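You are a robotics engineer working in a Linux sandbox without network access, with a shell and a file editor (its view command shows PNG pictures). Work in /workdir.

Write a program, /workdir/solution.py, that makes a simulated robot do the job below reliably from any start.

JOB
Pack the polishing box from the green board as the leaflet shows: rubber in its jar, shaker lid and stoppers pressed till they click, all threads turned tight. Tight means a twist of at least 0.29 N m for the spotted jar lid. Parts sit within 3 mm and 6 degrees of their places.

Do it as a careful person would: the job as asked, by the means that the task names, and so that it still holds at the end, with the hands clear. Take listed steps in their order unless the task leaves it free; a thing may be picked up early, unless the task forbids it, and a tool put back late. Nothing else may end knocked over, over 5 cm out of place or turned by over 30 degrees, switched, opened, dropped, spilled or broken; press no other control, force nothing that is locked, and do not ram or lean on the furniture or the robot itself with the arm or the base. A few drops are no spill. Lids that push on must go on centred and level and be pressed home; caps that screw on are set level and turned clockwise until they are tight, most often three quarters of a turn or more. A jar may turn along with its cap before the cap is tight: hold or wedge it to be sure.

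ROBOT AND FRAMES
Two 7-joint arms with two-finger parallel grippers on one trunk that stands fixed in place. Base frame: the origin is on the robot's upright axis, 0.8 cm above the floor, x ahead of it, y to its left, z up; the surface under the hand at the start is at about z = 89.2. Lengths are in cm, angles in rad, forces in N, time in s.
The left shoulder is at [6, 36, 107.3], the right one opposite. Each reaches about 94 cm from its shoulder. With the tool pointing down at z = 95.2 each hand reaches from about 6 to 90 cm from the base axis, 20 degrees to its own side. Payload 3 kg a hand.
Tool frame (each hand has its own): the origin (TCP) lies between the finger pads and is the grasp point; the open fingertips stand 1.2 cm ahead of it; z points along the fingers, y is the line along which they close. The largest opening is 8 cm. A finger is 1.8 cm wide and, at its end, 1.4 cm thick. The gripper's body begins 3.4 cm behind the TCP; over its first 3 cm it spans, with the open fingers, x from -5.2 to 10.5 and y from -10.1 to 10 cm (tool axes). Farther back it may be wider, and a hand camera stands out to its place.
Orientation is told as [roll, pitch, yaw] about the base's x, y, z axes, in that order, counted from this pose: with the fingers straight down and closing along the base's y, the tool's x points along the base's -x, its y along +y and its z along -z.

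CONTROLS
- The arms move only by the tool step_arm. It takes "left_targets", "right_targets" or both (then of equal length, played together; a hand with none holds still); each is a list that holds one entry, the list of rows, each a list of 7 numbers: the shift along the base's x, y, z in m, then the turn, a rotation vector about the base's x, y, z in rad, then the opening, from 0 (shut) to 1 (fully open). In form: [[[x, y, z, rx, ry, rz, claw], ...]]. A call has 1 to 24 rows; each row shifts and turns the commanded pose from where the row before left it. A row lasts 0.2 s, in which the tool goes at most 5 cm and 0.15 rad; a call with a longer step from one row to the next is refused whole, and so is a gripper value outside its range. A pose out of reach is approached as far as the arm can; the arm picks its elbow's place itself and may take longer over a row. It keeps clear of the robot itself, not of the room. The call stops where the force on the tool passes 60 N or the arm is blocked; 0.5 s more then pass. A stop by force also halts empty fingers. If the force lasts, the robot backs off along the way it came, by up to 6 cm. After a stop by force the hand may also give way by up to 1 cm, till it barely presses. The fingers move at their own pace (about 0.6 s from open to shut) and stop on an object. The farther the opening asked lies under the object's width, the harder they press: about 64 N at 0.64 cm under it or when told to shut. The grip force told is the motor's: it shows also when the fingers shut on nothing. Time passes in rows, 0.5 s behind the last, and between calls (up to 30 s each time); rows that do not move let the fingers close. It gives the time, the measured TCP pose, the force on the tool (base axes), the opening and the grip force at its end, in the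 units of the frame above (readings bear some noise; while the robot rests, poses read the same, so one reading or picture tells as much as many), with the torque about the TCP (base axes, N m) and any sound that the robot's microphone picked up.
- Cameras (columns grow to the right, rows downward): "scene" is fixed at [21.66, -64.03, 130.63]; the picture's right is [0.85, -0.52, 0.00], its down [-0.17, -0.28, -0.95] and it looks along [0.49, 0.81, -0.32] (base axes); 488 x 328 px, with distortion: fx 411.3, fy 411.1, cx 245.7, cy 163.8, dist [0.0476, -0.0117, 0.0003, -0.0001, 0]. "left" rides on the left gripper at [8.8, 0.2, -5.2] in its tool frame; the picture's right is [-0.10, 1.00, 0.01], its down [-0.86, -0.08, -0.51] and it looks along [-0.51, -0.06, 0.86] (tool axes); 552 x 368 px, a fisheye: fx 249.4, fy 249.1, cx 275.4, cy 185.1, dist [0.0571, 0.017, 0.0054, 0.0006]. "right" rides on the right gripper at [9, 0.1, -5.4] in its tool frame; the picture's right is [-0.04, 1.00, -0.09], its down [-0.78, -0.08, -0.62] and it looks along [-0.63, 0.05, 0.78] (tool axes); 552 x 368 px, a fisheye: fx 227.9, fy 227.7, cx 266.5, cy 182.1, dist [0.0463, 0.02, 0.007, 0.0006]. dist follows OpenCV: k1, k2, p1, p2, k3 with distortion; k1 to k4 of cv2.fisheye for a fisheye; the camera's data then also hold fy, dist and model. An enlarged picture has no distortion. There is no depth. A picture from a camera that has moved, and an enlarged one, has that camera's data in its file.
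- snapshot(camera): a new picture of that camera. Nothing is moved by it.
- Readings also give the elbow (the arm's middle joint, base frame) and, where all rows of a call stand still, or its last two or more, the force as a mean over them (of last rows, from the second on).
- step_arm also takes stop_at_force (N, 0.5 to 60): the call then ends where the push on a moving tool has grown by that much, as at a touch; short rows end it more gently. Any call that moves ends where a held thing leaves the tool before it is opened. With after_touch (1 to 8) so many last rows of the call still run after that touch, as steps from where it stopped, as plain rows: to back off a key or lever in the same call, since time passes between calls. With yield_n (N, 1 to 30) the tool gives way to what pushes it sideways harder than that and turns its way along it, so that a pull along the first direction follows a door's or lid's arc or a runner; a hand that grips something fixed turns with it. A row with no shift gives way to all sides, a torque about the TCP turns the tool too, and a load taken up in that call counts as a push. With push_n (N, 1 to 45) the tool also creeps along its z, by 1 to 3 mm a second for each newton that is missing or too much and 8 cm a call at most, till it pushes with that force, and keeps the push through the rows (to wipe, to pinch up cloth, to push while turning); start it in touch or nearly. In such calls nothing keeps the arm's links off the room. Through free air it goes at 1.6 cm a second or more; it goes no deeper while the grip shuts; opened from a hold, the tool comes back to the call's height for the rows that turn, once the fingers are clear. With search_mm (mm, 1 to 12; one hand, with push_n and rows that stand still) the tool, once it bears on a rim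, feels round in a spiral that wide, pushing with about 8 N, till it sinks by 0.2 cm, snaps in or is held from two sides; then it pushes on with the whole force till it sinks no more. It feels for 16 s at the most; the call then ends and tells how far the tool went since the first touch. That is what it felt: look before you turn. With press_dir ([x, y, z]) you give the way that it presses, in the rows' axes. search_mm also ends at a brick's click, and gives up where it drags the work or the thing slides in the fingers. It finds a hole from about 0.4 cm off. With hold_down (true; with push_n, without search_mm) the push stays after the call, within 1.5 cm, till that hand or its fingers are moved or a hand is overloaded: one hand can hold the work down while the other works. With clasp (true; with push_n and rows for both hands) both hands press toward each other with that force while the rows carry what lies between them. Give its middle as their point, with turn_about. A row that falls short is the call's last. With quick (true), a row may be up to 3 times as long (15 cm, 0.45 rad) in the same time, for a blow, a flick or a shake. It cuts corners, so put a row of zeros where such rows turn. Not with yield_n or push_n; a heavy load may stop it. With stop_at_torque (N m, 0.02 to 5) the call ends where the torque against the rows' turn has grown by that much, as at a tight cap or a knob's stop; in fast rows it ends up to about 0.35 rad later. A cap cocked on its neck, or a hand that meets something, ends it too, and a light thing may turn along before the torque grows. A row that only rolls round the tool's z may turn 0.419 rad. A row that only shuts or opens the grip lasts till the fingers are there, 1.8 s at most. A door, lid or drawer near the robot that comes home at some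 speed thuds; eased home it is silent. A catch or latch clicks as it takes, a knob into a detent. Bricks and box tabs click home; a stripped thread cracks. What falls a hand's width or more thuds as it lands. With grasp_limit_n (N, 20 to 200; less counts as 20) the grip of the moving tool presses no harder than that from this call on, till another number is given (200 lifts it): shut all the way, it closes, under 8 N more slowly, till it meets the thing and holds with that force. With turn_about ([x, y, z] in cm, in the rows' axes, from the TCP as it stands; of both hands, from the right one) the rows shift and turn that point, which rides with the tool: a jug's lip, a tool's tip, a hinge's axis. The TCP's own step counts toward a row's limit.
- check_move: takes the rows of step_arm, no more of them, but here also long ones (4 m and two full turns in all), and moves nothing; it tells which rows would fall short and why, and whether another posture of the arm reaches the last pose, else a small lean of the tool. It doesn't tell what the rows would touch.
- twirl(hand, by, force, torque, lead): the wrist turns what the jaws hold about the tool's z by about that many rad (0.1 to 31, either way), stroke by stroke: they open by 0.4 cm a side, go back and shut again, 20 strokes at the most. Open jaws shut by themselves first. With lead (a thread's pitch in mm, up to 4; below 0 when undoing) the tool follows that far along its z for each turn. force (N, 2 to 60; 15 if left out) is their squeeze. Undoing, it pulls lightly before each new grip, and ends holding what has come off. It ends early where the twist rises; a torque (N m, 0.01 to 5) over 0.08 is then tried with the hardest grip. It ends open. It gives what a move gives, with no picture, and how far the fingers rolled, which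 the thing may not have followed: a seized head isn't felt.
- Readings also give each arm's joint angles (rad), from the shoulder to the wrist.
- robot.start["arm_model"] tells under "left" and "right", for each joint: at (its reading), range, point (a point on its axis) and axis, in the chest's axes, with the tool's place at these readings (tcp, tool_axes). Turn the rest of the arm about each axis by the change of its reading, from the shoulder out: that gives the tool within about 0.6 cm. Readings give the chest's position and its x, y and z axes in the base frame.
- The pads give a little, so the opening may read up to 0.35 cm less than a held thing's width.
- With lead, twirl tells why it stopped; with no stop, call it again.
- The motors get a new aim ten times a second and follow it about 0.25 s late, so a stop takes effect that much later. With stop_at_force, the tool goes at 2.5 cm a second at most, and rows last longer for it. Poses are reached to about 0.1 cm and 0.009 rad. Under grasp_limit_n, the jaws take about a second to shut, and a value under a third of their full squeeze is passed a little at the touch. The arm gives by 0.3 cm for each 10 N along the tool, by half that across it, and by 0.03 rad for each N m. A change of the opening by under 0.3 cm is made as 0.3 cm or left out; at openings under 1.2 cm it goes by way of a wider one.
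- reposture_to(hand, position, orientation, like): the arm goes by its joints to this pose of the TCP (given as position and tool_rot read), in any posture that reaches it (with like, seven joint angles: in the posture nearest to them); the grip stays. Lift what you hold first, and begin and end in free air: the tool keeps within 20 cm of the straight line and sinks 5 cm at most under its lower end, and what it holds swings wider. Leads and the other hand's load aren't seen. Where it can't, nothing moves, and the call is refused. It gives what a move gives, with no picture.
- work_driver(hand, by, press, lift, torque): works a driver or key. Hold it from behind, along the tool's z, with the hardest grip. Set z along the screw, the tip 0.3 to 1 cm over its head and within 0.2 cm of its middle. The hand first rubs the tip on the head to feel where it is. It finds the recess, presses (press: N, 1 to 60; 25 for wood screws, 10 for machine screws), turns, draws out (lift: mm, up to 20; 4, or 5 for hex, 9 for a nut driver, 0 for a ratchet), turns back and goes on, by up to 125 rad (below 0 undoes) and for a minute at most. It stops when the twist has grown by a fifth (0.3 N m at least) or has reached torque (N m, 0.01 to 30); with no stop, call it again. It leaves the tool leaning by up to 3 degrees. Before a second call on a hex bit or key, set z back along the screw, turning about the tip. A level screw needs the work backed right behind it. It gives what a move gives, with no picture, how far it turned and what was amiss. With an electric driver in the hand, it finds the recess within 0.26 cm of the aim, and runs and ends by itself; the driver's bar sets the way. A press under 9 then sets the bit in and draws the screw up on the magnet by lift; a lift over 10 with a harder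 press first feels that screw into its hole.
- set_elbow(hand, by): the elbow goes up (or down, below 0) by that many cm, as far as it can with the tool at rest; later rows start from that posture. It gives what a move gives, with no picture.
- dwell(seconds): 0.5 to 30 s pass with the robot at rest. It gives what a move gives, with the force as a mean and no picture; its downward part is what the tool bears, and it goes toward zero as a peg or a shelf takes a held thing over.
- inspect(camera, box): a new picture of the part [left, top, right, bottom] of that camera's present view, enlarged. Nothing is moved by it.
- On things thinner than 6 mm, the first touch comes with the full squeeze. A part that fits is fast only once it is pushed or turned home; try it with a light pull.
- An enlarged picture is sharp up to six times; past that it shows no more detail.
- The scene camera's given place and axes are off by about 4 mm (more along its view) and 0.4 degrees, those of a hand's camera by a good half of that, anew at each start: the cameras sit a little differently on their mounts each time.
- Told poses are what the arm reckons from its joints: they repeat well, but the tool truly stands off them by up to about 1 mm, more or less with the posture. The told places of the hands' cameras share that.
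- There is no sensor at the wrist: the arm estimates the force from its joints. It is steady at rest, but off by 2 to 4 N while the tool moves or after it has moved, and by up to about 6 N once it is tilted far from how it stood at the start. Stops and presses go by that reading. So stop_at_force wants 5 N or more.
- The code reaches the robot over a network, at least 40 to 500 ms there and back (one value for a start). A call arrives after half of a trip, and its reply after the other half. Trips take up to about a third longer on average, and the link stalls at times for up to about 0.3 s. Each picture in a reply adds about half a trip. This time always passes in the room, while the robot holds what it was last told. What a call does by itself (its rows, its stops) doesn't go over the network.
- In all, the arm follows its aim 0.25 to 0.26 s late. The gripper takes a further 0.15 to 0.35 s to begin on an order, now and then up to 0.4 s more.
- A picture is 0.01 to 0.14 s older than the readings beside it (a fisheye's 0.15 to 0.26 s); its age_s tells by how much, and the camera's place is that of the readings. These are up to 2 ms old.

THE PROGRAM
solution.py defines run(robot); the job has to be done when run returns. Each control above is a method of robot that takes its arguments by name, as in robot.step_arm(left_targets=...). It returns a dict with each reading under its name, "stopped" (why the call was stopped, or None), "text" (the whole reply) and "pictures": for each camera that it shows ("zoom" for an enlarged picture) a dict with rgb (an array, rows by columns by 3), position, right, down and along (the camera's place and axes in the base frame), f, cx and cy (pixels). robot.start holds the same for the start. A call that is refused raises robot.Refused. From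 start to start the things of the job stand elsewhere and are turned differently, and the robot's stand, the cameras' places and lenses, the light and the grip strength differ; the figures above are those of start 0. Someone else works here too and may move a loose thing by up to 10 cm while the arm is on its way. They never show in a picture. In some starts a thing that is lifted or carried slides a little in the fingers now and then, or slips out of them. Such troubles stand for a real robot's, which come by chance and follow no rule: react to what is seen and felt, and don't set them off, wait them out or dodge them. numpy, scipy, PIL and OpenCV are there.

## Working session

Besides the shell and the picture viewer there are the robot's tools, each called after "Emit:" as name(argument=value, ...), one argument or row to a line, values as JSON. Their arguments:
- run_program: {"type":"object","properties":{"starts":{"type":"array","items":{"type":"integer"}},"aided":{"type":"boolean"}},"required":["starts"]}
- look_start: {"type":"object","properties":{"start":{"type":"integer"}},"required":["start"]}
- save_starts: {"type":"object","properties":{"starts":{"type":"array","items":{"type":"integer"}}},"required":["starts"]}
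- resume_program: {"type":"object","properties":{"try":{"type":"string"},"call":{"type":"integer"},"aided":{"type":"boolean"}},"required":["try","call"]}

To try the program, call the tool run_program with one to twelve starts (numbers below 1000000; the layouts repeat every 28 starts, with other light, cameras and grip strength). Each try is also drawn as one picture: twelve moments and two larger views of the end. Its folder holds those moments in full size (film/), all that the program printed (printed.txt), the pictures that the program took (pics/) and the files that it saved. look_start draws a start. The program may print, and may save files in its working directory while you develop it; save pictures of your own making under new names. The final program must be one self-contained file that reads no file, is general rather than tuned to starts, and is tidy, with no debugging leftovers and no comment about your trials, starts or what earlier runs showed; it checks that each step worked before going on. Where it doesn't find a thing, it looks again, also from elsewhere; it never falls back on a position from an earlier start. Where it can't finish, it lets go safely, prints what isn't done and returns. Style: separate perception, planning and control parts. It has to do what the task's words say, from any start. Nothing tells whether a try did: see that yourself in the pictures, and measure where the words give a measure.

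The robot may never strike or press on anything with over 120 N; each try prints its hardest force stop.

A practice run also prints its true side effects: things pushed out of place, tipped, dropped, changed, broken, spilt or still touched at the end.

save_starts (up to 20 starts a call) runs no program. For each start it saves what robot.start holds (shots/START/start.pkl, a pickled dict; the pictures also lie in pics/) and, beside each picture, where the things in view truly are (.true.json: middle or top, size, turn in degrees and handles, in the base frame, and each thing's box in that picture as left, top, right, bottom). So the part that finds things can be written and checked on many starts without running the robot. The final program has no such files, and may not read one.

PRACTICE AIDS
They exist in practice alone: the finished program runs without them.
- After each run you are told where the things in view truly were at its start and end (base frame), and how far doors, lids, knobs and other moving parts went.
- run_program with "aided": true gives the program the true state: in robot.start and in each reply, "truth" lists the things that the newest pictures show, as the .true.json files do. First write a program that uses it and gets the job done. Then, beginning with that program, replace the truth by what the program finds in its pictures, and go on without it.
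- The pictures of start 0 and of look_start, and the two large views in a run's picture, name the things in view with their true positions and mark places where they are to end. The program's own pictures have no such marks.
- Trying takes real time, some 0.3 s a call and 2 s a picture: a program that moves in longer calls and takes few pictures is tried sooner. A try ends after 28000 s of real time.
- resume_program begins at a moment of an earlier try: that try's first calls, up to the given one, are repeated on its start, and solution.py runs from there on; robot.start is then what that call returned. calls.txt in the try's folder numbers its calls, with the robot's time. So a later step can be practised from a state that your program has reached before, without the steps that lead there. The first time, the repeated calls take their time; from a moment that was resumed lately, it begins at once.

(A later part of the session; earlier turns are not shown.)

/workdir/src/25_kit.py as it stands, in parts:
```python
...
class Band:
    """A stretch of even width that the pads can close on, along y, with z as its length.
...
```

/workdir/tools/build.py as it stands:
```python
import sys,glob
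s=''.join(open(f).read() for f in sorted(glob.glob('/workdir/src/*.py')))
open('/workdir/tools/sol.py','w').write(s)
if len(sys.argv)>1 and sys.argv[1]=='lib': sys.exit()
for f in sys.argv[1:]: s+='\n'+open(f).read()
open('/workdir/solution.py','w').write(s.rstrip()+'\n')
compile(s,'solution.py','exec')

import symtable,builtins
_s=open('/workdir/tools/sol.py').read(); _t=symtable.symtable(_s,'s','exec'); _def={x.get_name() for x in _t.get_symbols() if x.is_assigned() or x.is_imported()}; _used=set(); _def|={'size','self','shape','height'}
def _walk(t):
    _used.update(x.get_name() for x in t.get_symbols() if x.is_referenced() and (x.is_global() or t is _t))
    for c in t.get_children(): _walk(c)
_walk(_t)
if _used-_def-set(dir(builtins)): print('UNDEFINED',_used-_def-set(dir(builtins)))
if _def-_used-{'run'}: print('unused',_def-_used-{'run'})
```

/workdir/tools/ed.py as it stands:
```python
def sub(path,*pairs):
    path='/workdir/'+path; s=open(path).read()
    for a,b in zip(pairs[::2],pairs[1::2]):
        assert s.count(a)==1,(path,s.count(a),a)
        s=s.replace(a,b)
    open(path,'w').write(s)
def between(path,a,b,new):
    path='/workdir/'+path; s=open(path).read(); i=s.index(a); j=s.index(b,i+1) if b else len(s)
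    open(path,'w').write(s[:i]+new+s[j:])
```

```bash
cd /workdir && cat src/70_hand.py src/72_lookout.py src/76_finish.py; cat src/25_kit.py
```

```text
# ======================================================================================
# Control
# ======================================================================================

class Setback(Exception):
    """A step did not go as planned; the caller looks again and retries."""


SAG = 1.2


class Hand:
    """Drives one arm and its camera."""

    def __init__(self, robot, readings, name):
        self.robot, self.readings, self.name = robot, readings, name
        self.model = ArmModel(robot.start["arm_model"][name], np.array(readings["chest position"]))
        self.lens = View(robot.start["pictures"][name])
        self.mount = self.pose.inverse() * self.lens.told
        self.lens_offset, self.gains = Pose(), np.ones(3)
        self.aim, self.opening = self.pose, min(self.width, WIDEST)
        self.home = Pose(self.model.shoulder + [32, 16 * self.model.side, 15], DOWN)
        self.first_joints, self.clicked = self.reading("joint angles"), False

    def reading(self, key):
        return np.array(self.readings[f"{self.name}_{key}"], float)

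    @property
    def pose(self):
        return Pose(self.reading("position"), Rotation.from_euler("xyz", self.reading("tool_rot")).as_matrix() @ DOWN)

    @property
    def force(self):
        return self.reading("ft_force")

    @property
    def twist(self):
        return -self.reading("moment") @ self.pose.axis

    @property
    def width(self):
        return float(self.reading("grip_width"))

    @property
    def sag(self):
        return self.model.sag(self.pose, self.reading("elbow"))

    @property
    def is_parked(self):
        return self.pose.is_near(self.home, 2, 0.2)

    @property
    def cloud(self):
        return np.vstack([BODY_CLOUD, cloud_of(finger_boxes(self.width) + finger_boxes(self.opening), 1.0)])

    def order(self, control, **arguments):
        """Calls one of the robot's controls and takes over the readings."""
        try:
            reply = getattr(self.robot, control)(**arguments)
        except self.robot.Refused as refusal:
            raise Setback(f"the robot refused an order ({refusal})") from refusal
        self.readings.update(reply)
        return reply

    def raise_elbow(self):
        """Brings the elbow, which wanders as the arm moves, back up to where the plans take it to be."""
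        joints = self.reading("joint angles")
        if joints[3] < self.model.straight - 0.05:
            self.reposture(joints + np.array([0, -0.4, 0, 0.8, 0, -0.4, 0]))
        if self.sag > SAG:
            self.order("set_elbow", hand=self.name, by=float(self.sag))

    def reposture(self, joints):
        """Brings the arm as near to these joint angles as the tool's pose allows; the tool swings about on the way."""
        self.order("reposture_to", hand=self.name, position=self.reading("position").tolist(),
                   orientation=self.reading("tool_rot").tolist(), like=joints.tolist())
        self.aim = self.pose

    def rows(self, poses):
        """The rows that lead from the commanded pose through these poses."""
        return [[*((b.p - a.p) / 100).tolist(), *rotvec_of(b.R @ a.R.T).tolist(), float(self.opening / WIDEST)]
                for a, b in zip([self.aim] + poses, poses)]

    def reaches(self, *legs):
        """Whether the arm can go along these runs of poses from where it is."""
        legs = [leg for leg in legs if leg]
        poses = [pose for leg in legs for pose in leg[::-int(np.ceil(len(leg) / (24 // len(legs))))][::-1]]
        try:
            reply = self.robot.check_move(**{f"{self.name}_targets": [self.rows(poses)]})
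        except self.robot.Refused:
            return False
        return "every row is in reach" in reply["text"]

    def send(self, poses, **options):
        """Plays up to 24 poses, one a row; tells whether they ran through."""
        reply = self.order("step_arm", **{f"{self.name}_targets": [self.rows(poses)]}, **options)
        self.clicked |= bool(re.search(r"heard:.*(click|snap)", reply["text"]))
        self.aim = self.pose if reply["stopped"] or "push_n" in options else poses[-1]
        unloaded = norm(self.force) < 8
        if unloaded and not self.aim.is_near(self.pose, 0.35, 0.03):
            self.aim = self.pose
        return not reply["stopped"] and ("out of reach" not in reply["text"] or poses[-1].is_near(self.pose, 0.6, 0.06))

    def follow(self, poses, stride=4.0, rest=0, **options):
        """Goes through the poses, by at most stride cm a row, then rests for so many rows."""
        fine = []
        for a, b in zip([self.aim] + poses, poses):
            count = max(norm(b.p - a.p) / stride, norm(rotvec_of(b.R @ a.R.T)) / 0.148, 1)
            fine += [a.toward(b, t) for t in steps(0, 1, 1 / count)[1:]]
        fine += fine[-1:] * rest
        return all(self.send(fine[i:i + 24], **options) for i in range(0, len(fine), 24))

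    def go(self, poses, stride=4.0, rest=0):
        """Goes through free air."""
        arrived = self.follow(poses, stride, rest) and norm(self.force) < 2.3 * TOUCH
        self.raise_elbow()
        if not arrived:
            raise Setback(f"the {self.name} arm stopped on its way")

    def settle(self, target, within=0.05):
        """Trims the commanded pose till the measured one lies on the target; its height matters less."""
        for gain in (1.0, 0.8, 0.6, 0.6):
            if self.pose.is_near(target, 0.2, 0.013) and norm((target.p - self.pose.p)[:2]) < within:
                return
            trimmed = self.aim.turned(target.R @ self.pose.R.T).shifted(target.p - self.pose.p)
            self.go([self.aim.toward(trimmed, gain)], 0.5, 1)

    def feel(self, shift, *contacts):
        """Goes by this shift unless it touches something, slowly where that is likely; tells how much is left."""
        way, length, start, marks = unit(shift), norm(shift), self.pose, [0.0]
        while marks[-1] < length:
            wary = any(-0.7 < marks[-1] - at < 0.35 for at in contacts)
            marks.append(min(marks[-1] + (0.12 if wary else 0.4), length))
        self.follow([self.aim.shifted(mark * way) for mark in marks[1:]], stop_at_force=TOUCH)
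        return length - (self.pose.p - start.p) @ way

    def push(self, force, rows=4, **options):
        """Pushes straight down."""
        return self.send([self.aim] * rows, push_n=force, press_dir=[0, 0, -1], **options)

    def bear(self, force, lowest):
        """Eases the push on what the hand holds to this force, by the arm's give, unless it sinks below lowest."""
        for _ in range(8):
            lacking = force + self.force
            if norm(lacking) > 3.5 and self.pose.p[2] > lowest:
                self.send([self.aim.shifted(min(0.035 * norm(lacking), 0.7) * unit(lacking))] * 2)

    def open(self, opening):
        self.opening = min(opening, WIDEST)
        self.send([self.aim] * 2)

    def grip(self, force):
        self.opening = 0.0
        self.send([self.aim] * 3, grasp_limit_n=force)

    def picture(self, target, radius):
        """An enlarged picture of the ball round the target."""
        camera = self.pose * self.mount
        centre, distance = self.lens.project(target, camera), norm(target - camera.p)
        half = max(self.lens.focal[0] * np.arctan(radius / distance), 46)
        centre = centre.clip(half / 2, self.lens.size - half / 2)
        low, high = np.maximum(centre - half, 0), np.minimum(centre + half, self.lens.size)
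        reply = self.robot.inspect(camera=self.name, box=[int(v) for v in (*low, *high)])
        view = View(reply["pictures"]["zoom"], self.name, None, self.width, distance)
        view.tool, view.pose = view.told * self.mount.inverse(), view.told * self.lens_offset
        view.gains = self.gains
        return view

    def wide_picture(self):
        return View(self.robot.snapshot(camera=self.name)["pictures"][self.name], self.name, self.pose, self.width)


class Body:
    """Both arms: one works while the other waits aside."""

    def __init__(self, robot, scene):
        self.scene, readings = scene, dict(robot.start)
        self.hands = {name: Hand(robot, readings, name) for name in HANDS}
        self.arms = {name: hand.model for name, hand in self.hands.items()}

    @property
    def working(self):
        return min(self.hands.values(), key=lambda hand: hand.is_parked)

    def heard_click(self):
        """Whether something has clicked since this was last asked."""
        heard = any(hand.clicked for hand in self.hands.values())
        for hand in self.hands.values():
            hand.clicked = False
        return heard

    def airspace(self):
        """The relief that an empty hand keeps above: higher than any part, wherever that may be."""
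        return Relief(self.scene, floor=CRUISE)

    def way(self, hand, end):
        return route(hand.model, self.airspace(), hand.aim, end, hand.cloud)

    def rise(self, hand):
        hand.follow(self.way(hand, hand.aim)[0], 2.0)
        hand.raise_elbow()

    def park(self, hand):
        if not hand.is_parked:
            hand.go(sum(self.way(hand, hand.home), []))

    def choose(self, name):
        """Gives this hand the table to itself."""
        for other in set(HANDS) - {name}:
            self.park(self.hands[other])
        hand = self.hands[name]
        if hand.sag > 2 * SAG:
            self.park(hand)
            with suppress(Setback):
                hand.reposture(hand.first_joints)
        return hand

    def nearest(self, point):
        return min(HANDS, key=lambda name: norm(point - self.arms[name].shoulder))

    def look(self, hand, target, radius, distance, sight, like=None):
        """Goes to where the hand sees the target about along sight, and takes a picture."""
        hand.opening, insist = 0.0, 0.25 if like is None else 2.0
        like = hand.aim.R if like is None else like
        for pose in viewpoints(hand.model, hand.mount, self.airspace(), target, distance, sight, like, insist)[:30:2]:
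            legs = self.way(hand, pose)
            if hand.reaches(*legs):
                hand.go(sum(legs, []), rest=2)
                return hand.picture(target, radius)
        raise Setback(f"the {hand.name} hand finds no place to look from")


class Lookout:
    """Carries the cameras about and keeps the scene up to date."""

    OUTSKIRTS = [(-26, 2), (26, -2), (0, -16), (36, -20), (-36, -16), (38, 18), (-34, 20), (0, 4)]

    def __init__(self, body, scene):
        self.body, self.scene = body, scene

    def survey(self, pictures):
        """Finds the box, how the cameras sit and what lies about."""
        first = self.spot_box([View(picture) for picture in pictures.values()])
        self.feel_deck(first)
        self.take_stock([self.adjust_camera(name) for name in sorted(HANDS, key=lambda name: name != first.name)])

    def survey_again(self):
        self.follow_box()
        self.take_stock([self.view_side(name) for name in HANDS])

    def take_stock(self, areas):
        """Finds the leaflet, the loose parts and all other things afresh, from views of these areas."""
        scene, views, doubtful = self.scene, sum(areas, []), []
        scene.leaflet = find_leaflet(views, scene.leaflet) or scene.leaflet
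        for part in scene.loose:
            part.pose = None
        for part in scene.loose:
            score, pose = Finder(scene, part, views).search()
            part.pose = pose if score > FAINT else None
            doubtful += [part] * bool(score < SURE)
        for part in doubtful:
            self.locate(part)
        scene.clutter = np.vstack([find_clutter(scene, views) for views in areas])

    def spot_box(self, wide):
        """Finds the box roughly, from other places too if need be; gives the hand that saw it."""
        for name, across in ((None, 0), ("right", -10), ("left", 10), ("right", -40), ("left", 40)):
            if name:
                hand = self.body.choose(name)
                hand.go(sum(self.body.way(hand, Pose([50, across, 130], DOWN)), []), rest=2)
                wide.append(hand.wide_picture())
            guess = find_baize(wide, BOARD_HEIGHT)
            if guess:
                self.scene.place_box(guess)
                hand = self.body.choose(self.body.nearest(guess.p))
                box = find_box(self.view_box(hand, -0.2, 33), guess)
                if box:
                    self.scene.place_box(box)
                    return hand
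        raise Setback("the box was not found")

    def feel_deck(self, hand):
        """Finds the box's height by touching its deck."""
        box = self.scene.box
        spot = box.apply([-2 * hand.model.side, 0, DECK + TIP + 2])
        hover = Pose(spot, tool_axes(0 * Z, heading_of(spot - hand.model.shoulder)))
        hand.go(sum(self.body.way(hand, hover), []), rest=1)
        if hand.feel(-4 * Z, 1.2, 2, 2.8) < 0.3:
            raise Setback("the deck of the box was not felt")
        self.scene.place_box(Pose([*box.p[:2], hand.pose.p[2] - TIP - DECK], box.R))

    def adjust_camera(self, name):
        """Finds how this hand's camera sits and how it tints things; gives its views of its side of the board."""
        hand = self.body.choose(name)
        of_box = [self.view_box(hand, *angle) for angle in ((1.1, 33), (-0.2, 26), (-1.5, 30), (-2.8, 34))]
        views = self.view_side(name)
        hand.lens_offset, box = calibrate(of_box + views, self.scene.box)
        self.scene.place_box(box)
        hand.gains = white_balance(of_box + views, self.scene.leaflet)
        for view in views:
            view.pose, view.gains = view.told * hand.lens_offset, hand.gains
        return views

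    def view_side(self, name):
        side = self.body.arms[name].side
        return self.view_area(self.scene.board.apply([-26 * side, 2 * side, 0]), name)

    def view_box(self, hand, spin, distance):
        middle = self.scene.box.apply(DECK * Z)
        heading = heading_of(middle - hand.model.shoulder)
        axes = tool_axes(-0.15 * level(heading + np.pi / 2), heading + hand.model.side * spin)
        return self.body.look(hand, middle, 14, distance, axes @ GAZE, axes)

    def follow_box(self):
        """Finds box, board and leaflet anew after they may have been pushed."""
        scene, hand = self.scene, self.body.working
        for spin in (-0.2, 1.1, -1.5):
            box = track_frame(scene, scene.box, box_edges(scene, 0.15), self.view_box(hand, spin, 33))
            wide = hand.picture(scene.board.p, 34)
            board = track_frame(scene, scene.board, board_edges(0.15), wide)
            if box and board:
                scene.leaflet = find_leaflet([wide], scene.leaflet) or scene.leaflet
                return scene.shift(board, box)
        raise Setback("the box was lost from sight")

    def view_area(self, middle, name=None, radius=23, distance=42):
        """Three views of an area from different directions."""
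        hand = self.body.choose(name or self.body.nearest(middle))
        sights = np.array([[0, 0, -1], [0.42, 0.25, -1], [-0.2, 0.5, -1]]) * [hand.model.side, 1, 1]
< truncated lines 331-413 >
...          hand.send([hand.aim.shifted(-0.12 * Z)] * 2)
            clicked = self.body.heard_click()
        hand.follow([hand.aim.shifted(3 * Z)], 0.7)
        if not clicked:
            raise Setback(f"the {self.part.kind.name} did not click")

    def screw(self):
        """Runs the lid down its thread, then tightens it till the twist is high enough."""
        turned = 0.0
        while turned < RUN_DOWN:
            hand, room = self.take_lid()
            while turned < RUN_DOWN and room >= 2 * STROKE:
                self.twist(hand, 2 * STROKE, 5, push_n=18, press_dir=[0, 0, -1])
                turned, room = turned + 2 * STROKE, room - 2 * STROKE
            self.leave_lid(hand)
        twists = [0.0]
        for push in (25, 16, 30, 20):
            twists.append(self.tighten(-push * Z))
            if twists[-1] > 1.6 * TIGHT or min(twists[-2:]) > 1.3 * TIGHT:
                return
        raise Setback(f"the {self.part.kind.name} did not get tight")

    def tighten(self, force):
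        """Wedges the jar in its pocket and turns the lid on, notch by notch; gives the twist felt."""
        hand, room = self.take_lid()
        before, lowest, twists = hand.twist, hand.pose.p[2] - SLIP, []
        self.wedge(hand, force, lowest)
        while len(twists) < min(room / NOTCH, 20) and hand.pose.p[2] > lowest:
            twists.append(self.twist(hand, NOTCH, 2))
            if np.mean(twists[-2:]) - before > 2 * TIGHT:
                break
        held = hand.pose.p[2] > lowest
        after = self.leave_lid(hand)
        return np.mean(twists[-2:]) - (before + after) / 2 if held else 0.0

    def wedge(self, hand, force, lowest):
        """Tilts the jar under this force till it binds in its pocket: along the jaws, toward the middle of the box."""
        way = turn(-4 * NOTCH * Z) @ hand.pose.R[:, 1]
        axis, moments = np.cross(Z, way) * np.sign(way @ (self.scene.box.p - hand.pose.p)), []
        hand.bear(force, lowest)
        while len(moments) < MOST_TILT / ROCK and hand.pose.p[2] > lowest:
            self.rock(hand, ROCK * axis)
            hand.bear(force, lowest)
            moments.append(-hand.reading("moment") @ axis)
            if len(moments) > 4 and moments[-1] > np.median(moments) + 0.55:
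                return

    @staticmethod
    def rock(hand, rotvec):
        """Tilts the jar by its lid, about its foot."""
        hand.send([hand.aim.turned(turn(rotvec), hand.aim.p - 0.8 * JAR.shape.height * Z)] * 2)

    def take_lid(self):
        """Grips the lid with all force; gives the hand and how far it can turn."""
        width = 2 * self.part.kind.shape.radius
        hand, poses = self.approach(strokes(self.scene, self.body.arms, self.part, width + 1.8), width + 1.8)
        stopped = hand.feel(poses[0].p - hand.pose.p, 1.6) > 0.3
        if not stopped:
            hand.grip(200)
        if stopped or abs(hand.width - width) > 0.4:
            hand.open(width + 1.8)
            raise Setback(f"the {self.part.kind.name} is not on its place")
        return hand, STROKE * (len(poses) - 1)

    @staticmethod
    def twist(hand, angle, rows, **options):
        """Turns clockwise in so many rows; gives the twist at the end."""
        hand.send([hand.aim.turned(turn(row / rows * angle * hand.pose.axis)) for row in range(1, rows + 1)], **options)
        return hand.twist

    def leave_lid(self, hand):
        """Rights the jar, eases off and lets go; gives the twist that the hand reads without a load."""
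        lowest, lean = hand.pose.p[2] - SLIP, lean_and_spin(hand.pose.R)[0]
        count = int(norm(lean) / (3 * ROCK))
        for _ in range(count):
            self.rock(hand, -lean / count)
            hand.bear(-18 * Z, lowest)
        hand.bear(-TOUCH * Z, lowest)
        hand.open(2 * self.part.kind.shape.radius + 1.8)
        idle = hand.twist
        hand.follow([hand.aim.shifted(2.5 * Z)], 0.7)
        return idle


# The box and the board. Places are given in the box's frame: the origin lies under its
# middle on the board, x runs along the row of bottles toward the brush, y from the front
# to that row. The board's frame is the box's as it stands at first.

BOARD_HEIGHT = 91.0
TABLE, DECK, CRUISE = -1.2, 4.6, 13.0
BOX_SIZE = (24.2, 16.6, 5.0)
BAIZE_SIZE = (56.4, 24.4)
LEAFLET = Easel(42.0, 15.1, 26.5, 19.3)


@dataclass(eq=False)
class Level:
    """A level circle (one size) or rectangle (two sizes) at some height, sunk below rim if a hole."""
    centre: tuple
    size: tuple
    height: float
    rim: float = DECK

    def covers(self, places):
        if len(self.size) == 1:
            return norm(places - self.centre) < self.size[0] / 2
        return (abs(places - self.centre) < np.divide(self.size, 2)).all(-1)

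    def edge(self, height, spacing):
        return loop_points(np.array([*self.centre, height]), self.size, spacing)


BOARD, BAIZE = Level((0.0, 0.2), (58.0, 26.0), 0.0, TABLE), Level((0.0, 0.2), BAIZE_SIZE, 0.0, 0.0)
RACKS = [Level((19.5, -8.8), (12.0, 3.2), 1.4, 0.0), Level((-25.5, -8.8), (3.6, 3.6), 2.6, 0.0)]
WALLS, INSET = Level((0.0, 0.0), BOX_SIZE[:2], BOX_SIZE[2], 0.0), Level((0.0, 0.0), (22.6, 15.0), DECK, BOX_SIZE[2])
TERRACES = [BOARD, BAIZE, *RACKS, WALLS, INSET]
RACK_HOLES = [*(Level((x, -8.8), (1.2,), 0.4, 1.4) for x in (15.5, 19.5, 23.5)),
              Level((-25.5, -8.8), (1.05,), 0.1, 2.6)]
POCKETS = {
    "polish bottle": Level((-7.8, 4.4), (4.76,), 1.2),
    "spirit bottle": Level((-0.5, 4.4), (4.16,), 1.2),
    "oil bottle": Level((6.2, 4.4), (3.56,), 1.2),
    "brush": Level((10.2, 4.8), (1.0,), 1.25),
    "shellac stick": Level((10.2, 0.4), (1.44, 1.44), 1.6),
    "jar": Level((-7.2, -3.8), (5.96,), 2.2),
    "shaker": Level((-0.3, -4.2), (3.66,), 2.6),
    "cork block": Level((7.2, -4.4), (6.76, 2.76), 2.4),
}
HOLES = [*RACK_HOLES, *POCKETS.values()]
OF_BOARD = {BOARD, BAIZE, *RACKS, *RACK_HOLES}


# The loose parts. A part's own z points up when it is packed. Paints are ranges of hue
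# (degrees), saturation and brightness, in a light that gives paper the tint PAPER.

LINE = True
PAPER = np.array([1.03, 0.99, 0.98])
PAINTS = {
    "amber": ((17, 38), (0.56, 1.0), (140, 255)),
    "black": ((0, 360), (0.0, 0.15), (15, 95)),
    "blue": ((205, 245), (0.45, 1.0), (50, 255)),
    "brass": ((20, 45), (0.5, 1.0), (35, 150)),
    "bristle": ((5, 38), (0.22, 0.48), (30, 85)),
    "brown": ((5, 26), (0.48, 0.8), (55, 185)),
    "cloth": ((-20, 40), (0.1, 0.5), (10, 56)),
    "cork": ((22, 40), (0.34, 0.55), (85, 240)),
    "cream": ((10, 80), (0.04, 0.3), (140, 255)),
    "frill": ((-10, 28), (0.22, 0.6), (70, 220)),
    "handle": ((5, 26), (0.6, 1.0), (55, 220)),
    "red": ((-32, 6), (0.45, 1.0), (70, 255)),
    "spotted": ((-32, 6), (0.35, 1.0), (70, 255)),
    "tin": ((0, 360), (0.0, 0.15), (62, 255)),
    "yellow": ((28, 56), (0.5, 1.0), (55, 255)),
}


@dataclass
class Grasp:
    """The tool's pose in a part's frame, the width between the pads and how poor the hold is."""
    tool: Pose
    width: float
    cost: float


@dataclass
class Band:
    """A stretch of even width that the pads can close on, along y, with z as its length.

    span, and the heights that the pads' middle may take, count from the part's foot. The pads
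    may also stand aside by the offsets; flat is the half width of a level face.
    """
    width: float
    span: tuple
    heights: tuple
    offsets: tuple = (0.0,)
    flat: float = 0.0
    cost: float = 0.0
    frame: Pose = None


class Kind:
    """One sort of part: its solid, what shows of it, how it can lie and how it can be held."""

    def __init__(self, name, shape, bands, tilts=(0, 90), look=None, clarity=0.65, squeeze=45, soft=False):
        self.name, self.shape, self.bands, self.look, self.clarity = name, shape, bands, look or shape, clarity
        self.squeeze, self.soft = squeeze, soft
        self.rests = [turn(np.radians(tilt) * X) for tilt in tilts]

    @property
    def safe_rests(self):
        """The ways in which the part may be put down: lying, or upright if it is not slender."""
        stands = self.shape.height < 6 * self.shape.radius
        return [rest for rest in self.rests if abs(rest[2, 2]) < 0.1 or (stands and rest[2, 2] > 0.9)]

    @cached_property
    def grasps(self):
        grasps, skin, pitches = [], self.shape.skin[::5], np.radians(np.arange(-180, 180, 7.5))
        for band in self.bands:
            frame = band.frame or Pose(-self.shape.height / 2 * Z)
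            face = grid(steps(-band.flat, band.flat, 0.1), [0], steps(*band.span, 0.05))
            boxes = np.array(HAND_BOXES + finger_boxes(band.width + 0.2)) + 0.07 * np.array([[-1], [1]])
            for height, offset, pitch in itertools.product(band.heights, band.offsets, pitches):
                axes = turn(pitch * Y) @ DOWN
                tool = Pose(height * Z + np.copysign(offset, pitch) * X - PAD_MIDDLE * axes[:, 2], axes)
                touched = face[(abs(tool.local(face) - PAD_MIDDLE * Z) < PAD_HALF).all(1)]
                contact = min(norm(np.ptp(touched, axis=0)), 1.7) if len(touched) else 0
                points = (frame * tool).local(skin)[:, None]
                if contact > 0.5 and not ((points > boxes[:, 0]) & (points < boxes[:, 1])).all(-1).any():
                    grasps.append(Grasp(frame * tool, band.width, band.cost + 0.8 / contact + 0.4 * offset))
        return grasps


def bottle(name, r, paint):
    return Kind(name, Lathe([(0, 0), (r - 0.17, 0, paint), (r, 0.17, paint), (r, 2.4, paint), (r, 6.0, ""),
                             (r, 6.4, paint), (0.95, 8.0, paint), (0.95, 8.5, paint), (1.03, 8.6, paint),
                             (1.03, 9.8, paint), (0.58, 9.8, paint, LINE), (0.58, 8.2, ""), (0, 8.2, "")]),
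                [Band(2.06, (8.6, 9.8), (9.2, 9.45)), Band(2 * r, (0.2, 6.4), (3.5, 5.6, 6.2), cost=0.2),
                 Band(2 * r, (0.2, 6.4), (1.2,), cost=1.0)])


def lid(name, r, height, paint, side, top, heights, clarity):
    return Kind(name, Lathe([(0, 0), (r - 0.2, 0, paint, LINE), (r, 0, paint), (r, height - 0.1, side),
                             (r - 0.05, height, paint, LINE), (0, height, top)]),
                [Band(2 * r, (0, height), (*heights, *(height - h for h in heights)), (0.0, 0.45))],
                tilts=(0, 180, 90), clarity=clarity)


JAR = Kind("jar", Lathe([(0, 0), (2.9, 0, ""), (2.9, 3.6, ""), (2.5, 5.0, ""), (2.8, 5.35, ""), (2.5, 5.5, ""),
                         (2.5, 6.8, ""), (0, 6.8, "")]),
           [Band(5.0, (5.6, 6.8), (6.6, 6.9)), Band(5.8, (0.2, 3.6), (2.8,), cost=0.5)],
           look=Lathe([(2.5, 5.3), (2.82, 5.3, "red"), (2.82, 5.4, "red"), (2.5, 5.5, "red"), (2.5, 5.25, "red"),
                       (2.6, 5.25, "")], height=6.8))
RUBBER = Kind("rubber", Lathe([(0, 0), (1.5, 0, ""), (1.65, 1.0, ""), (1.38, 2.8, ""), (1.38, 5.4, ""), (0, 5.4, "")]),
              [Band(2.76, (3.0, 5.4), (4.5, 4.8))],
              look=Lathe([(0, 0), (1.45, 0, "cloth"), (1.62, 0.3, "cloth"), (1.65, 1.2, "cloth"), (1.45, 2.4, "cloth"),
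                          (1.0, 3.9, "cloth"), (1.55, 4.8, "frill"), (1.55, 5.1, "frill"), (0, 4.9, "frill")],
                         height=5.4),
              clarity=0.37, squeeze=25, soft=True)
JAR_LID = lid("spotted jar lid", 2.8, 1.4, "red", "red", "spotted", (1.1, 1.3, 1.5), 0.6)
SHAKER = Kind("shaker", Lathe([(0, 0), (1.57, 0, "tin"), (1.75, 0.22, ""), (1.75, 3.4, "yellow"), (1.75, 3.7, "tin"),
                               (1.57, 3.7, "tin"), (1.57, 4.3, "tin"), (1.5, 4.4, "tin"), (0, 4.4, "tin")]),
              [Band(3.5, (0, 3.7), (3.4, 3.75))], squeeze=32)
SHAKER_LID = lid("shaker lid", 1.85, 1.1, "tin", "", "tin", (1.05, 1.25, 1.42), 0.7)
STICK = Kind("shellac stick", Brick((1.3, 1.3, 6.0), 0.05, "amber"),
             [Band(1.3, (0, 6), (5.0, 5.5, 5.9), (0.0, 0.45, 0.8), 0.65),
              Band(1.3, (0, 6), (3.5, 4.8, 6.0), (0.95,), 0.65),
              Band(6.0, (-0.65, 0.65), (0.45, 0.95), flat=0.65, frame=Pose(R=turn(np.pi / 2 * X)))], tilts=(90, 0))
BLOCK = Kind("cork block", Brick((6.6, 2.6, 4.4), 0.2, "cork"),
             [Band(2.6, (0.2, 4.2), (3.5, 3.8, 4.1), (0.0, 2.0), 3.1),
              Band(6.6, (0.2, 4.2), (3.8, 4.15), (0.0, 0.3), 1.1, 0.4, Pose(-2.2 * Z, turn(np.pi / 2 * Z))),
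              Band(4.4, (-1.1, 1.1), (0.3,), (0.0, 2.0), 3.1, 0.4, Pose(R=turn(np.pi / 2 * X)))])
BLOCK.rests.append(turn(np.pi / 2 * Y))
POLISH = bottle("polish bottle", 2.3, "brown")
SPIRIT = bottle("spirit bottle", 2.0, "blue")
OIL = bottle("oil bottle", 1.7, "cream")
STOPPER = Kind("stopper", Lathe([(0, 0), (0.43, 0, "cork"), (0.55, 0.15, "cork"), (0.55, 1.0, "cork", LINE),
                                 (1.05, 1.0, "black", LINE), (1.05, 2.08, "black"), (0.98, 2.2, "black", LINE),
                                 (0, 2.2, "black")]),
               [Band(2.1, (1.0, 2.15), (0.75, 1.1, 1.6, 2.05, 2.3), (0.0, 0.4))], tilts=(0, 180, 90, 60), clarity=0.6)
BRUSH = Kind("brush", Lathe([(0, 0), (0.42, 0, "handle"), (0.45, 3.8, "handle"), (0.65, 5.5, "handle"),
                             (0.65, 8.3, "handle"), (0.68, 8.35, ""), (0.68, 9.5, "brass"), (0.9, 10.7, "bristle"),
                             (0.3, 12.4, "bristle"), (0, 12.4, "bristle")]),
             [Band(1.33, (5.5, 9.5), (6.6, 7.6, 8.4, 8.85), (0.0, 0.4, 0.8))])


@dataclass(eq=False)
class Step:
    """One step of the leaflet: a part goes into a pocket, or onto the part that stands there.

    foot is the height of the part's foot above the pocket's floor, depth how far it slides
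    in, and short how far above its place it may be let go.
    """
    kind: Kind
    host: Kind = None
    foot: float = 0.0
    depth: float = None
    short: float = 0.0
    finish: str = None

    def __post_init__(self):
        self.pocket = POCKETS[(self.host or self.kind).name]
        self.depth = self.depth or DECK - self.pocket.height
        self.name = self.kind.name + (f" of the {self.host.name}" if self.kind is STOPPER else "")
        self.place = Pose([*self.pocket.centre, self.pocket.height + self.foot + self.kind.shape.height / 2])

    @cached_property
    def top(self):
        """The level top of the part once it is packed."""
        shape = self.kind.shape
        size = np.ptp(shape.skin[shape.skin[:, 2] > shape.height / 2 - 0.01, :2], axis=0)
        height = self.place.p[2] + shape.height / 2
        return Level(self.pocket.centre, size[:1] if isinstance(shape, Lathe) else size, height)


GROUPS = [
    [Step(JAR)],
    [Step(RUBBER, JAR, 0.33, 6.5, 3.4)],
    [Step(JAR_LID, JAR, 6.08, 0.72, finish="screw")],
    [Step(SHAKER)],
    [Step(SHAKER_LID, SHAKER, 3.85, 0.55, 0.15, "press")],
    [Step(STICK)],
    [Step(BLOCK)],
    [Step(kind) for kind in (POLISH, SPIRIT, OIL)],
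    [Step(STOPPER, kind, 9.0, 0.8, 0.25, "press") for kind in (POLISH, SPIRIT, OIL)],
    [Step(BRUSH)],
]
STEPS = [step for group in GROUPS for step in group]
```

```bash
cd /workdir && for f in $(grep -l "left the tool" runs/0[2-4]*/log.txt); do echo "== $f"; grep -B1 -A4 "left the tool" $f | grep -v "PRINT\|! run\|inspect" | sed 's/(left hand): the held thing left the tool; the commanded pose is now the measured one//; s/(right hand): the held thing left the tool; the commanded pose is now the measured one//' | cut -c1-210; done | head -230
```

```text
== runs/020_start2/log.txt
  222 462s l6 [82.95, 26.7, 94.23] [-0.29, -0.01, -0.28] F [0.0, 0.0, 0.0] Mz -0.02 w 3.55   shaker lid@[82.6, 26.4, 93.0] y-98.0 t21
  223 464s l22 [76.12, 19.4, 96.98] [-0.25, -0.12, -0.54] F [0.0, 1.0, 0.0] Mz 0.07 w 2.76  stopped in row 6  shaker lid@[78.1, 21.2, 91.2] y-108.0 t0
  225 470s l23 [55.11, 2.61, 119.67] [0.21, -0.13, -1.06] F [1.0, -1.0, 1.0] Mz -0.02 w 0.0  
== runs/020_start23/log.txt
  < take jar: [73.24, 17.6, 95.39] tilt 0 err [0.04, 0.0, -0.01] true tilt 0
  78 168s l10 [73.25, 17.55, 104.56] [-0.01, 0.13, -0.53] F [-1.0, 0.0, -2.0] Mz 0.18 w 2.04  stopped in row 8 
  80 172s l17 [53.47, 4.03, 121.14] [0.22, -0.13, -1.06] F [-1.0, 2.0, 0.0] Mz 0.11 w 0.0  
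--
  439 854s r6 [54.51, -24.76, 97.05] [0.0, -0.52, 1.04] F [3.0, -2.0, -2.0] Mz 0.02 w 6.49  hardest press of base, trunk or arm so far: 66 N|stops so far: 1 cork block@[55.6, -22.9, 96.5] y149.0 t90
  440 856s r23 [54.74, -20.38, 99.08] [-0.4, -0.34, 1.51] F [4.0, -1.0, -2.0] Mz 0.13 w 0.0  hardest press of base, trunk or arm so far: 66 N|stops so far: 1|stopped in row 5  cork block@[56.3, -21.3, 93.3] y15
  442 861s r20 [53.88, -1.92, 120.94] [-0.22, -0.12, 1.06] F [2.0, -2.0, -1.0] Mz -0.06 w 0.0  hardest press of base, trunk or arm so far: 66 N|stops so far: 1
== runs/023_start23/log.txt
  < take oil bottle: [59.1, -13.96, 96.93] tilt 0 err [0.1, 0.04, 0.03] true tilt 1
  441 922s l12 [59.11, -13.93, 104.89] [0.0, -0.01, -1.57] F [0.0, 1.0, 0.0] Mz -0.14 w 0.0  stopped in row 4  oil bottle@[59.2, -13.9, 96.9] y56.0 t0
  443 926s l15 [53.3, 3.75, 121.12] [0.22, -0.13, -1.06] F [0.0, 0.0, -1.0] Mz 0.21 w 0.0  
== runs/027_start12/log.txt
  < take shaker: [73.73, 19.35, 91.65] tilt 90 err [0.03, 0.05, 0.05] true tilt 93
  278 458s l6 [74.25, 20.44, 94.54] [0.18, 0.0, -2.08] F [0.0, -1.0, 0.0] Mz 0.03 w 2.58  stopped in row 6  shaker@[74.6, 19.7, 91.6] y155.0 t93
  280 464s l24 [56.39, -8.09, 119.38] [0.13, -0.22, -1.06] F [0.0, 0.0, -1.0] Mz -0.06 w 0.0   shaker@[74.3, 19.8, 91.6] y156.0 t93
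  281 465s l3 [56.41, -8.06, 119.37] [0.13, -0.22, -1.06] F [0.0, 0.0, -1.0] Mz -0.07 w 0.0  
--
  409 718s r4 [49.44, 4.37, 93.57] [-0.01, 0.79, 1.56] F [1.0, 0.0, 0.0] Mz 0.06 w 1.18   shellac stick@[49.5, 1.1, 92.3] y176.0 t90
  410 720s r20 [50.82, 0.66, 96.92] [0.19, 0.61, 1.76] F [1.0, 2.0, 0.0] Mz 0.1 w 0.34  stopped in row 4  shellac stick@[48.8, 0.7, 90.6] y-4.0 t90
  412 725s r21 [53.98, -16.48, 119.69] [-0.16, -0.19, 0.71] F [0.0, 1.0, 1.0] Mz 0.03 w 0.0  
== runs/027_start18/log.txt
  302 645s l6 [51.75, -24.16, 97.68] [0.01, 0.0, 3.07] F [-1.0, 0.0, 0.0] Mz 0.03 w 2.5   cork block@[51.8, -24.1, 95.4] y176.0 t0
  303 647s l24 [58.49, -11.41, 106.01] [0.0, 0.0, -2.62] F [-3.0, -1.0, 0.0] Mz -0.03 w 0.0  heard: thud|stopped in row 10  cork block@[56.5, -12.9, 92.9] y-164.0 t0
  305 654s l23 [52.9, 4.42, 119.47] [0.21, -0.13, -1.06] F [-2.0, -1.0, 0.0] Mz 0.08 w 0.0  
--
  499 1093s l6 [41.5, -8.78, 93.83] [0.01, 0.39, 2.61] F [-2.0, -1.0, 1.0] Mz 0.08 w 1.92   stopper0@[42.6, -9.5, 93.0] y47.0 t92
  500 1096s l24 [47.22, -5.1, 99.16] [0.34, 0.18, 2.96] F [-4.0, 0.0, 1.0] Mz 0.13 w 0.0  stopped in row 7  stopper0@[47.5, -8.0, 91.7] y131.0 t59
  502 1102s l24 [52.04, 2.9, 117.9] [0.22, -0.09, -1.44] F [-3.0, 0.0, 0.0] Mz 0.04 w 0.0  
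  503 1104s l7 [52.97, 4.52, 119.53] [0.21, -0.12, -1.06] F [-3.0, -2.0, 2.0] Mz 0.06 w 0.0  
== runs/028_start21/log.txt
  292 560s l6 [76.02, 21.28, 96.62] [-0.01, 0.13, -0.35] F [0.0, -1.0, -3.0] Mz -0.09 w 3.09   shaker@[76.0, 21.3, 94.7] y76.0 t0
  293 561s l23 [73.56, 17.11, 101.06] [-0.01, 0.11, -0.58] F [-1.0, -1.0, -2.0] Mz -0.13 w 0.0  stopped in row 5  shaker@[75.6, 20.3, 91.7] y76.0 t0
  295 567s l20 [55.23, -5.15, 118.93] [0.13, -0.22, -1.06] F [0.0, -1.0, 0.0] Mz -0.11 w 0.0  
== runs/029_start87/log.txt
  71 164s l4 [72.71, 16.11, 100.18] [0.0, 0.13, -0.35] F [0.0, 0.0, -1.0] Mz -0.1 w 4.93   jar@[72.6, 16.2, 96.6] y136.0 t0
  72 166s l11 [70.2, 11.7, 105.18] [0.0, 0.12, -0.47] F [-1.0, 0.0, -1.0] Mz 0.1 w 3.94  stopped in row 5  jar@[71.6, 14.7, 95.3] y137.0 t0
  74 170s l14 [59.48, -0.7, 120.53] [0.21, -0.12, -1.06] F [0.0, 0.0, 1.0] Mz 0.13 w 0.0  
--
  < take oil bottle: [43.28, -18.48, 92.43] tilt 90 err [-0.02, 0.12, 0.03] true tilt 90
  486 1019s r8 [43.22, -13.71, 97.62] [0.0, 0.78, 1.58] F [0.0, 0.0, -1.0] Mz -0.03 w 0.0  stopped in row 7  oil bottle@[45.3, -17.7, 92.4] y3.0 t90
  488 1024s r21 [59.1, -5.95, 120.32] [-0.16, -0.19, 0.71] F [-1.0, -1.0, -1.0] Mz 0.08 w 0.0  
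== runs/029_start90/log.txt
  < take shaker: [70.78, 30.7, 93.8] tilt 0 err [-0.02, 0.0, 0.0] true tilt 0
  236 402s l12 [70.8, 30.65, 100.96] [0.0, 0.13, -1.05] F [-1.0, 0.0, 2.0] Mz -0.07 w 1.22  stopped in row 6  shaker@[70.9, 30.7, 93.8] y-125.0 t0
  238 406s l18 [66.5, 11.95, 120.45] [0.16, -0.19, -0.71] F [0.0, 0.0, 0.0] Mz -0.15 w 0.1  
== runs/029_start92/log.txt
  424 795s l6 [44.62, -7.35, 96.17] [0.0, 0.0, 2.79] F [-2.0, 0.0, -1.0] Mz -0.15 w 1.89   stopper2@[45.0, -7.5, 94.8] y-35.0 t0
  425 796s l24 [47.56, -5.97, 98.84] [0.01, 0.0, 3.06] F [-1.0, -1.0, 0.0] Mz -0.19 w 1.02  stopped in row 3  stopper2@[42.0, -5.3, 91.1] y165.0 t168
  427 802s l24 [54.01, 4.62, 116.26] [0.18, -0.05, -1.28] F [0.0, -1.0, 0.0] Mz -0.15 w 0.0  
  428 804s l9 [55.88, 7.87, 119.4] [0.16, -0.19, -0.71] F [-2.0, -1.0, -1.0] Mz 0.03 w 0.0  
== runs/036_start103/log.txt
  < take oil bottle: [63.87, -16.2, 96.82] tilt 0 err [-0.03, 0.0, 0.02] true tilt 1
  342 617s r10 [63.85, -16.16, 105.94] [0.0, 0.13, 0.52] F [0.0, -2.0, 1.0] Mz 0.09 w 0.62  stopped in row 6 
  344 621s r14 [57.34, -1.65, 120.37] [-0.22, -0.12, 1.06] F [0.0, 0.0, 1.0] Mz 0.28 w 0.0  
== runs/036_start104/log.txt
  65 148s l4 [69.68, 36.2, 99.31] [0.0, 0.14, -0.18] F [0.0, 2.0, -1.0] Mz 0.12 w 4.82   jar@[69.6, 36.2, 95.8] y-147.0 t0
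  66 150s l12 [66.15, 33.06, 104.28] [0.0, 0.13, -0.21] F [0.0, 0.0, 0.0] Mz 0.23 w 0.0  stopped in row 5  jar@[68.4, 35.2, 94.3] y-143.0 t0
  68 154s l15 [51.99, 20.77, 119.49] [0.16, -0.19, -0.72] F [0.0, 0.0, 1.0] Mz 0.15 w 0.0  
== runs/036_start106/log.txt
  < take shellac stick: [39.32, -25.21, 91.03] tilt 90 err [0.12, -0.11, 0.13] true tilt 90
  375 718s r12 [42.11, -26.83, 95.66] [0.0, 0.78, -0.53] F [-3.0, -2.0, 0.0] Mz -0.42 w 0.0  stopped in row 4  shellac stick@[39.6, -25.3, 90.8] y66.0 t90
  377 725s r24 [60.11, -0.47, 120.37] [-0.22, -0.12, 1.06] F [-2.0, 0.0, -1.0] Mz 0.05 w 0.0  
  378 726s r2 [60.11, -0.49, 120.36] [-0.22, -0.12, 1.06] F [-2.0, 0.0, -1.0] Mz 0.05 w 0.0  
--
  428 833s r12 [42.46, -27.12, 101.85] [0.0, 0.79, -0.54] F [-2.0, -1.0, 0.0] Mz -0.13 w 1.18   shellac stick@[39.6, -25.3, 100.4] y37.0 t90
  429 838s r24 [61.77, -11.38, 104.61] [0.34, -0.63, 0.9] F [-2.0, 1.0, -1.0] Mz -0.06 w 0.0  stopped in row 21  shellac stick@[62.5, -11.0, 92.0] y102.0 t90
  431 842s r14 [60.03, -0.64, 120.27] [-0.22, -0.13, 1.06] F [-1.0, 0.0, -1.0] Mz -0.11 w 0.0  
--
  < take polish bottle: [51.47, 12.84, 95.24] tilt 0 err [0.07, -0.06, 0.14] true tilt 0
  538 1063s l6 [51.48, 12.84, 102.75] [0.0, 0.13, -0.53] F [0.0, 1.0, -1.0] Mz -0.1 w 0.0  stopped in row 6  polish bottle@[51.3, 13.2, 95.2] y28.0 t3
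  540 1067s l14 [59.93, 8.03, 119.8] [0.04, -0.25, -0.7] F [0.0, 1.0, -1.0] Mz -0.1 w 0.0  
--
  583 1149s r4 [68.67, -27.16, 102.61] [0.0, -0.13, 2.08] F [-1.0, 0.0, -2.0] Mz 0.12 w 2.05   spirit bottle@[68.7, -27.0, 97.7] y120.0 t0
  584 1151s r17 [70.06, -17.45, 105.05] [0.01, -0.1, 1.58] F [-1.0, -1.0, 0.0] Mz 0.02 w 0.0  stopped in row 6  spirit bottle@[69.4, -21.5, 96.3] y103.0 t0
  586 1155s r15 [60.27, -0.6, 120.38] [-0.21, -0.13, 1.06] F [-1.0, 0.0, 0.0] Mz 0.06 w 0.0  
== runs/036_start96/log.txt
  < take shaker: [51.95, 6.57, 91.62] tilt 90 err [-0.05, 0.07, 0.02] true tilt 93
  300 551s r10 [52.47, 5.55, 98.68] [-0.01, 0.26, 2.08] F [1.0, 0.0, -1.0] Mz 0.05 w 1.67  stopped in row 7  shaker@[53.0, 6.3, 91.6] y70.0 t93
  302 556s r20 [54.27, -14.98, 119.42] [-0.16, -0.19, 0.72] F [1.0, 0.0, -3.0] Mz 0.11 w 0.0  
--
  549 1019s r24 [64.11, -24.53, 108.9] [0.65, -0.46, 1.37] F [-1.0, -1.0, -3.0] Mz 0.03 w 1.43   spirit bottle@[61.3, -22.4, 104.7] y54.0 t31
  550 1021s r12 [65.46, -20.9, 109.07] [0.47, -0.65, 1.68] F [0.0, 1.0, -1.0] Mz 0.09 w 0.0  stopped in row 4  spirit bottle@[62.8, -15.5, 97.7] y-29.0 t90 SW-24 ez129 q[-0.4, 0.6, 0.7, 1.3, 0.3, 1.8, -1.6]
  552 1026s r23 [54.28, -14.9, 119.31] [-0.16, -0.18, 0.72] F [0.0, 1.0, -2.0] Mz 0.08 w 0.0  
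== runs/037_start108/log.txt
  73 146s l4 [77.11, 18.58, 99.09] [0.0, 0.0, -1.05] F [-2.0, 0.0, -1.0] Mz -0.03 w 4.88   jar@[77.1, 18.5, 95.4] y139.0 t0
  74 148s l13 [68.21, 12.29, 104.15] [0.0, 0.0, -1.16] F [0.0, 0.0, 0.0] Mz 0.01 w 3.48  stopped in row 8  jar@[71.7, 20.7, 93.7] y-175.0 t90
  76 151s l13 [57.37, 6.25, 119.28] [0.04, -0.25, -0.7] F [0.0, -1.0, -1.0] Mz 0.04 w 0.0  
== runs/037_start110/log.txt
  63 131s l4 [75.11, 30.32, 98.76] [0.01, 0.13, -0.18] F [-1.0, 1.0, 0.0] Mz -0.07 w 4.92   jar@[75.0, 30.4, 95.2] y11.0 t0
  64 132s l12 [71.61, 27.98, 103.81] [0.0, 0.13, -0.23] F [1.0, 3.0, 2.0] Mz 0.12 w 0.0  stopped in row 4  jar@[74.0, 29.6, 93.9] y7.0 t0
  66 136s l16 [55.05, 15.89, 119.2] [0.16, -0.19, -0.72] F [1.0, 1.0, 0.0] Mz 0.1 w 0.0  
== runs/037_start112/log.txt
   258 504s r13 [60.58, -6.15, 92.27] [0.01, -0.6, 1.52] F [-2.0, 2.0, 3.0] Mz 0.12 w 5.28 {'stop_at_force': 6.0} 
   259 506s r3 [60.62, -6.14, 92.51] [0.01, -0.6, 1.52] F [-3.0, 2.0, 5.0] Mz -0.14 w 0.0 {'grasp_limit_n': 45} stopped in row 2  shellac stick@[60.2, -2.3, 91.1] y22.0 t90
   260 508s r2 [60.62, -6.14, 92.5] [0.01, -0.6, 1.52] F [-3.0, 2.0, 3.0] Mz -0.19 w 0.59  
   261 509s r3 [60.58, -6.14, 94.5] [0.01, -0.6, 1.52] F [-2.0, 2.0, 1.0] Mz -0.16 w 0.59  
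   262 512s r7 [60.6, -6.16, 107.07] [0.01, -0.6, 1.52] F [0.0, 3.0, 1.0] Mz -0.15 w 0.59  
   ! take the shellac stick was missed
== runs/037_start114/log.txt
  235 461s l6 [82.82, 26.78, 94.37] [-0.3, 0.0, -0.24] F [0.0, 0.0, 1.0] Mz -0.18 w 3.57   shaker lid@[82.5, 26.4, 93.2] y-99.0 t22
  236 463s l22 [76.44, 19.76, 97.03] [-0.26, -0.12, -0.64] F [0.0, 0.0, 2.0] Mz -0.11 w 2.55  stopped in row 6  shaker lid@[78.4, 21.8, 91.2] y-112.0 t0
  238 468s l23 [54.98, 3.24, 119.47] [0.22, -0.12, -1.06] F [1.0, 1.0, 1.0] Mz -0.09 w 0.0  
== runs/037_start115/log.txt
  531 967s l4 [37.27, -16.3, 94.05] [0.0, 0.13, -0.34] F [1.0, -1.0, 0.0] Mz -0.11 w 1.92   oil bottle@[41.3, -17.7, 93.7] y72.0 t90
  532 969s l17 [40.45, -14.79, 94.78] [0.0, 0.1, -0.94] F [-1.0, -2.0, 2.0] Mz -0.06 w 0.0  stopped in row 7  oil bottle@[43.2, -18.0, 92.4] y42.0 t90
  534 975s l24 [59.83, 1.09, 120.83] [0.22, -0.12, -1.06] F [0.0, -1.0, 2.0] Mz -0.14 w 0.0   oil bottle@[43.4, -17.8, 92.4] y42.0 t90
  535 976s l1 [59.82, 1.09, 120.83] [0.22, -0.12, -1.06] F [0.0, -1.0, 2.0] Mz -0.14 w 0.0  
== runs/038_start126/log.txt
  < take cork block: [60.88, -16.8, 93.25] tilt 21 err [-0.02, 0.1, -0.05] true tilt 19
  302 582s r6 [60.72, -17.52, 97.92] [0.03, -0.23, 1.29] F [0.0, -1.0, 1.0] Mz -0.14 w 0.0  stopped in row 6  cork block@[60.8, -16.9, 93.2] y74.0 t19
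  304 588s r22 [65.44, 7.73, 119.85] [-0.22, -0.12, 1.06] F [-1.0, -1.0, 0.0] Mz 0.07 w 0.0  
== runs/038_start127/log.txt
  < take oil bottle: [70.06, -3.23, 95.95] tilt 0 err [-0.04, 0.07, 0.05] true tilt 0
  492 922s l10 [70.05, -3.17, 103.49] [0.0, -0.13, -1.58] F [-1.0, 0.0, 0.0] Mz 0.01 w 0.0  stopped in row 4 
  494 926s l16 [65.3, 16.71, 119.67] [0.16, -0.19, -0.71] F [0.0, -1.0, 0.0] Mz 0.11 w 0.0  
== runs/041_start149/log.txt
  391 736s r4 [50.26, 5.51, 102.18] [0.0, 0.14, 0.87] F [0.0, 1.0, -1.0] Mz -0.16 w 2.02   oil bottle@[50.2, 5.4, 97.2] y152.0 t0
  392 737s r24 [51.82, -1.33, 104.24] [0.01, 0.13, 0.76] F [0.0, 1.0, 1.0] Mz -0.22 w 0.0  stopped in row 5  oil bottle@[50.6, 3.8, 95.9] y155.0 t0
  394 742s r17 [48.48, -23.01, 120.89] [-0.16, -0.19, 0.72] F [1.0, 2.0, 1.0] Mz -0.36 w 0.0  
== runs/043_start159/log.txt
  429 742s l6 [43.29, -20.21, 95.88] [0.0, 0.0, 2.96] F [1.0, 4.0, -3.0] Mz -0.12 w 1.94   stopper2@[43.7, -20.2, 94.6] y-21.0 t0
  430 743s l24 [49.5, -14.41, 99.13] [0.01, 0.0, -3.02] F [-1.0, 3.0, -4.0] Mz 0.01 w 0.0  stopped in row 5  stopper2@[40.3, -20.5, 91.8] y-118.0 t62
  432 749s l24 [55.99, 1.03, 116.06] [0.13, -0.13, -1.33] F [0.0, 3.0, -2.0] Mz -0.04 w 0.0   stopper2@[37.9, -22.9, 91.8] y36.0 t92
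  433 751s l10 [58.29, 6.62, 120.17] [0.04, -0.24, -0.7] F [-1.0, 1.0, -3.0] Mz 0.0 w 0.0  
== runs/045_start167/log.txt
  435 812s l6 [54.55, -9.5, 96.19] [0.0, 0.0, -2.1] F [-1.0, 0.0, 0.0] Mz -0.29 w 1.93   stopper0@[54.6, -9.5, 95.0] y-137.0 t0
  436 813s l20 [57.25, -6.31, 98.35] [0.0, 0.0, -1.96] F [0.0, -1.0, -1.0] Mz 0.04 w 0.0  stopped in row 3  stopper0@[38.4, -16.7, 81.8] y50.0 t155
  438 818s l21 [62.17, 17.41, 119.77] [0.16, -0.19, -0.72] F [0.0, 1.0, 0.0] Mz -0.29 w 0.0  heard: thud, thud stopper0@[24.4, -38.0, 1.0] y90.0 t180
```

```bash
cd /workdir && cat > /tmp/e.py <<'EOF'
from ed import *
sub('src/25_kit.py', '''               [Band(2.1, (1.0, 2.15), (0.75, 1.1, 1.6, 2.05, 2.3), (0.0, 0.4))], tilts=(0, 180, 90, 60), clarity=0.6)''',
'''               [Band(2.1, (1.0, 2.15), (0.75, 1.1, 1.6, 2.05, 2.3), (0.0, 0.4))],
               tilts=(0, 180, 90, 60), clarity=0.6, squeeze=22)''')
EOF
./py /tmp/e.py && ./py tools/build.py exp/log.py && grep -n "squeeze" solution.py
```

```text
447:    def __init__(self, name, shape, bands, tilts=(0, 90), look=None, clarity=0.65, squeeze=45, soft=False):
449:        self.squeeze, self.soft = squeeze, soft
501:              clarity=0.37, squeeze=25, soft=True)
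505:              [Band(3.5, (0, 3.7), (3.4, 3.75))], squeeze=32)
523:               tilts=(0, 180, 90, 60), clarity=0.6, squeeze=22)
2387:            hand.grip(part.kind.squeeze)
```

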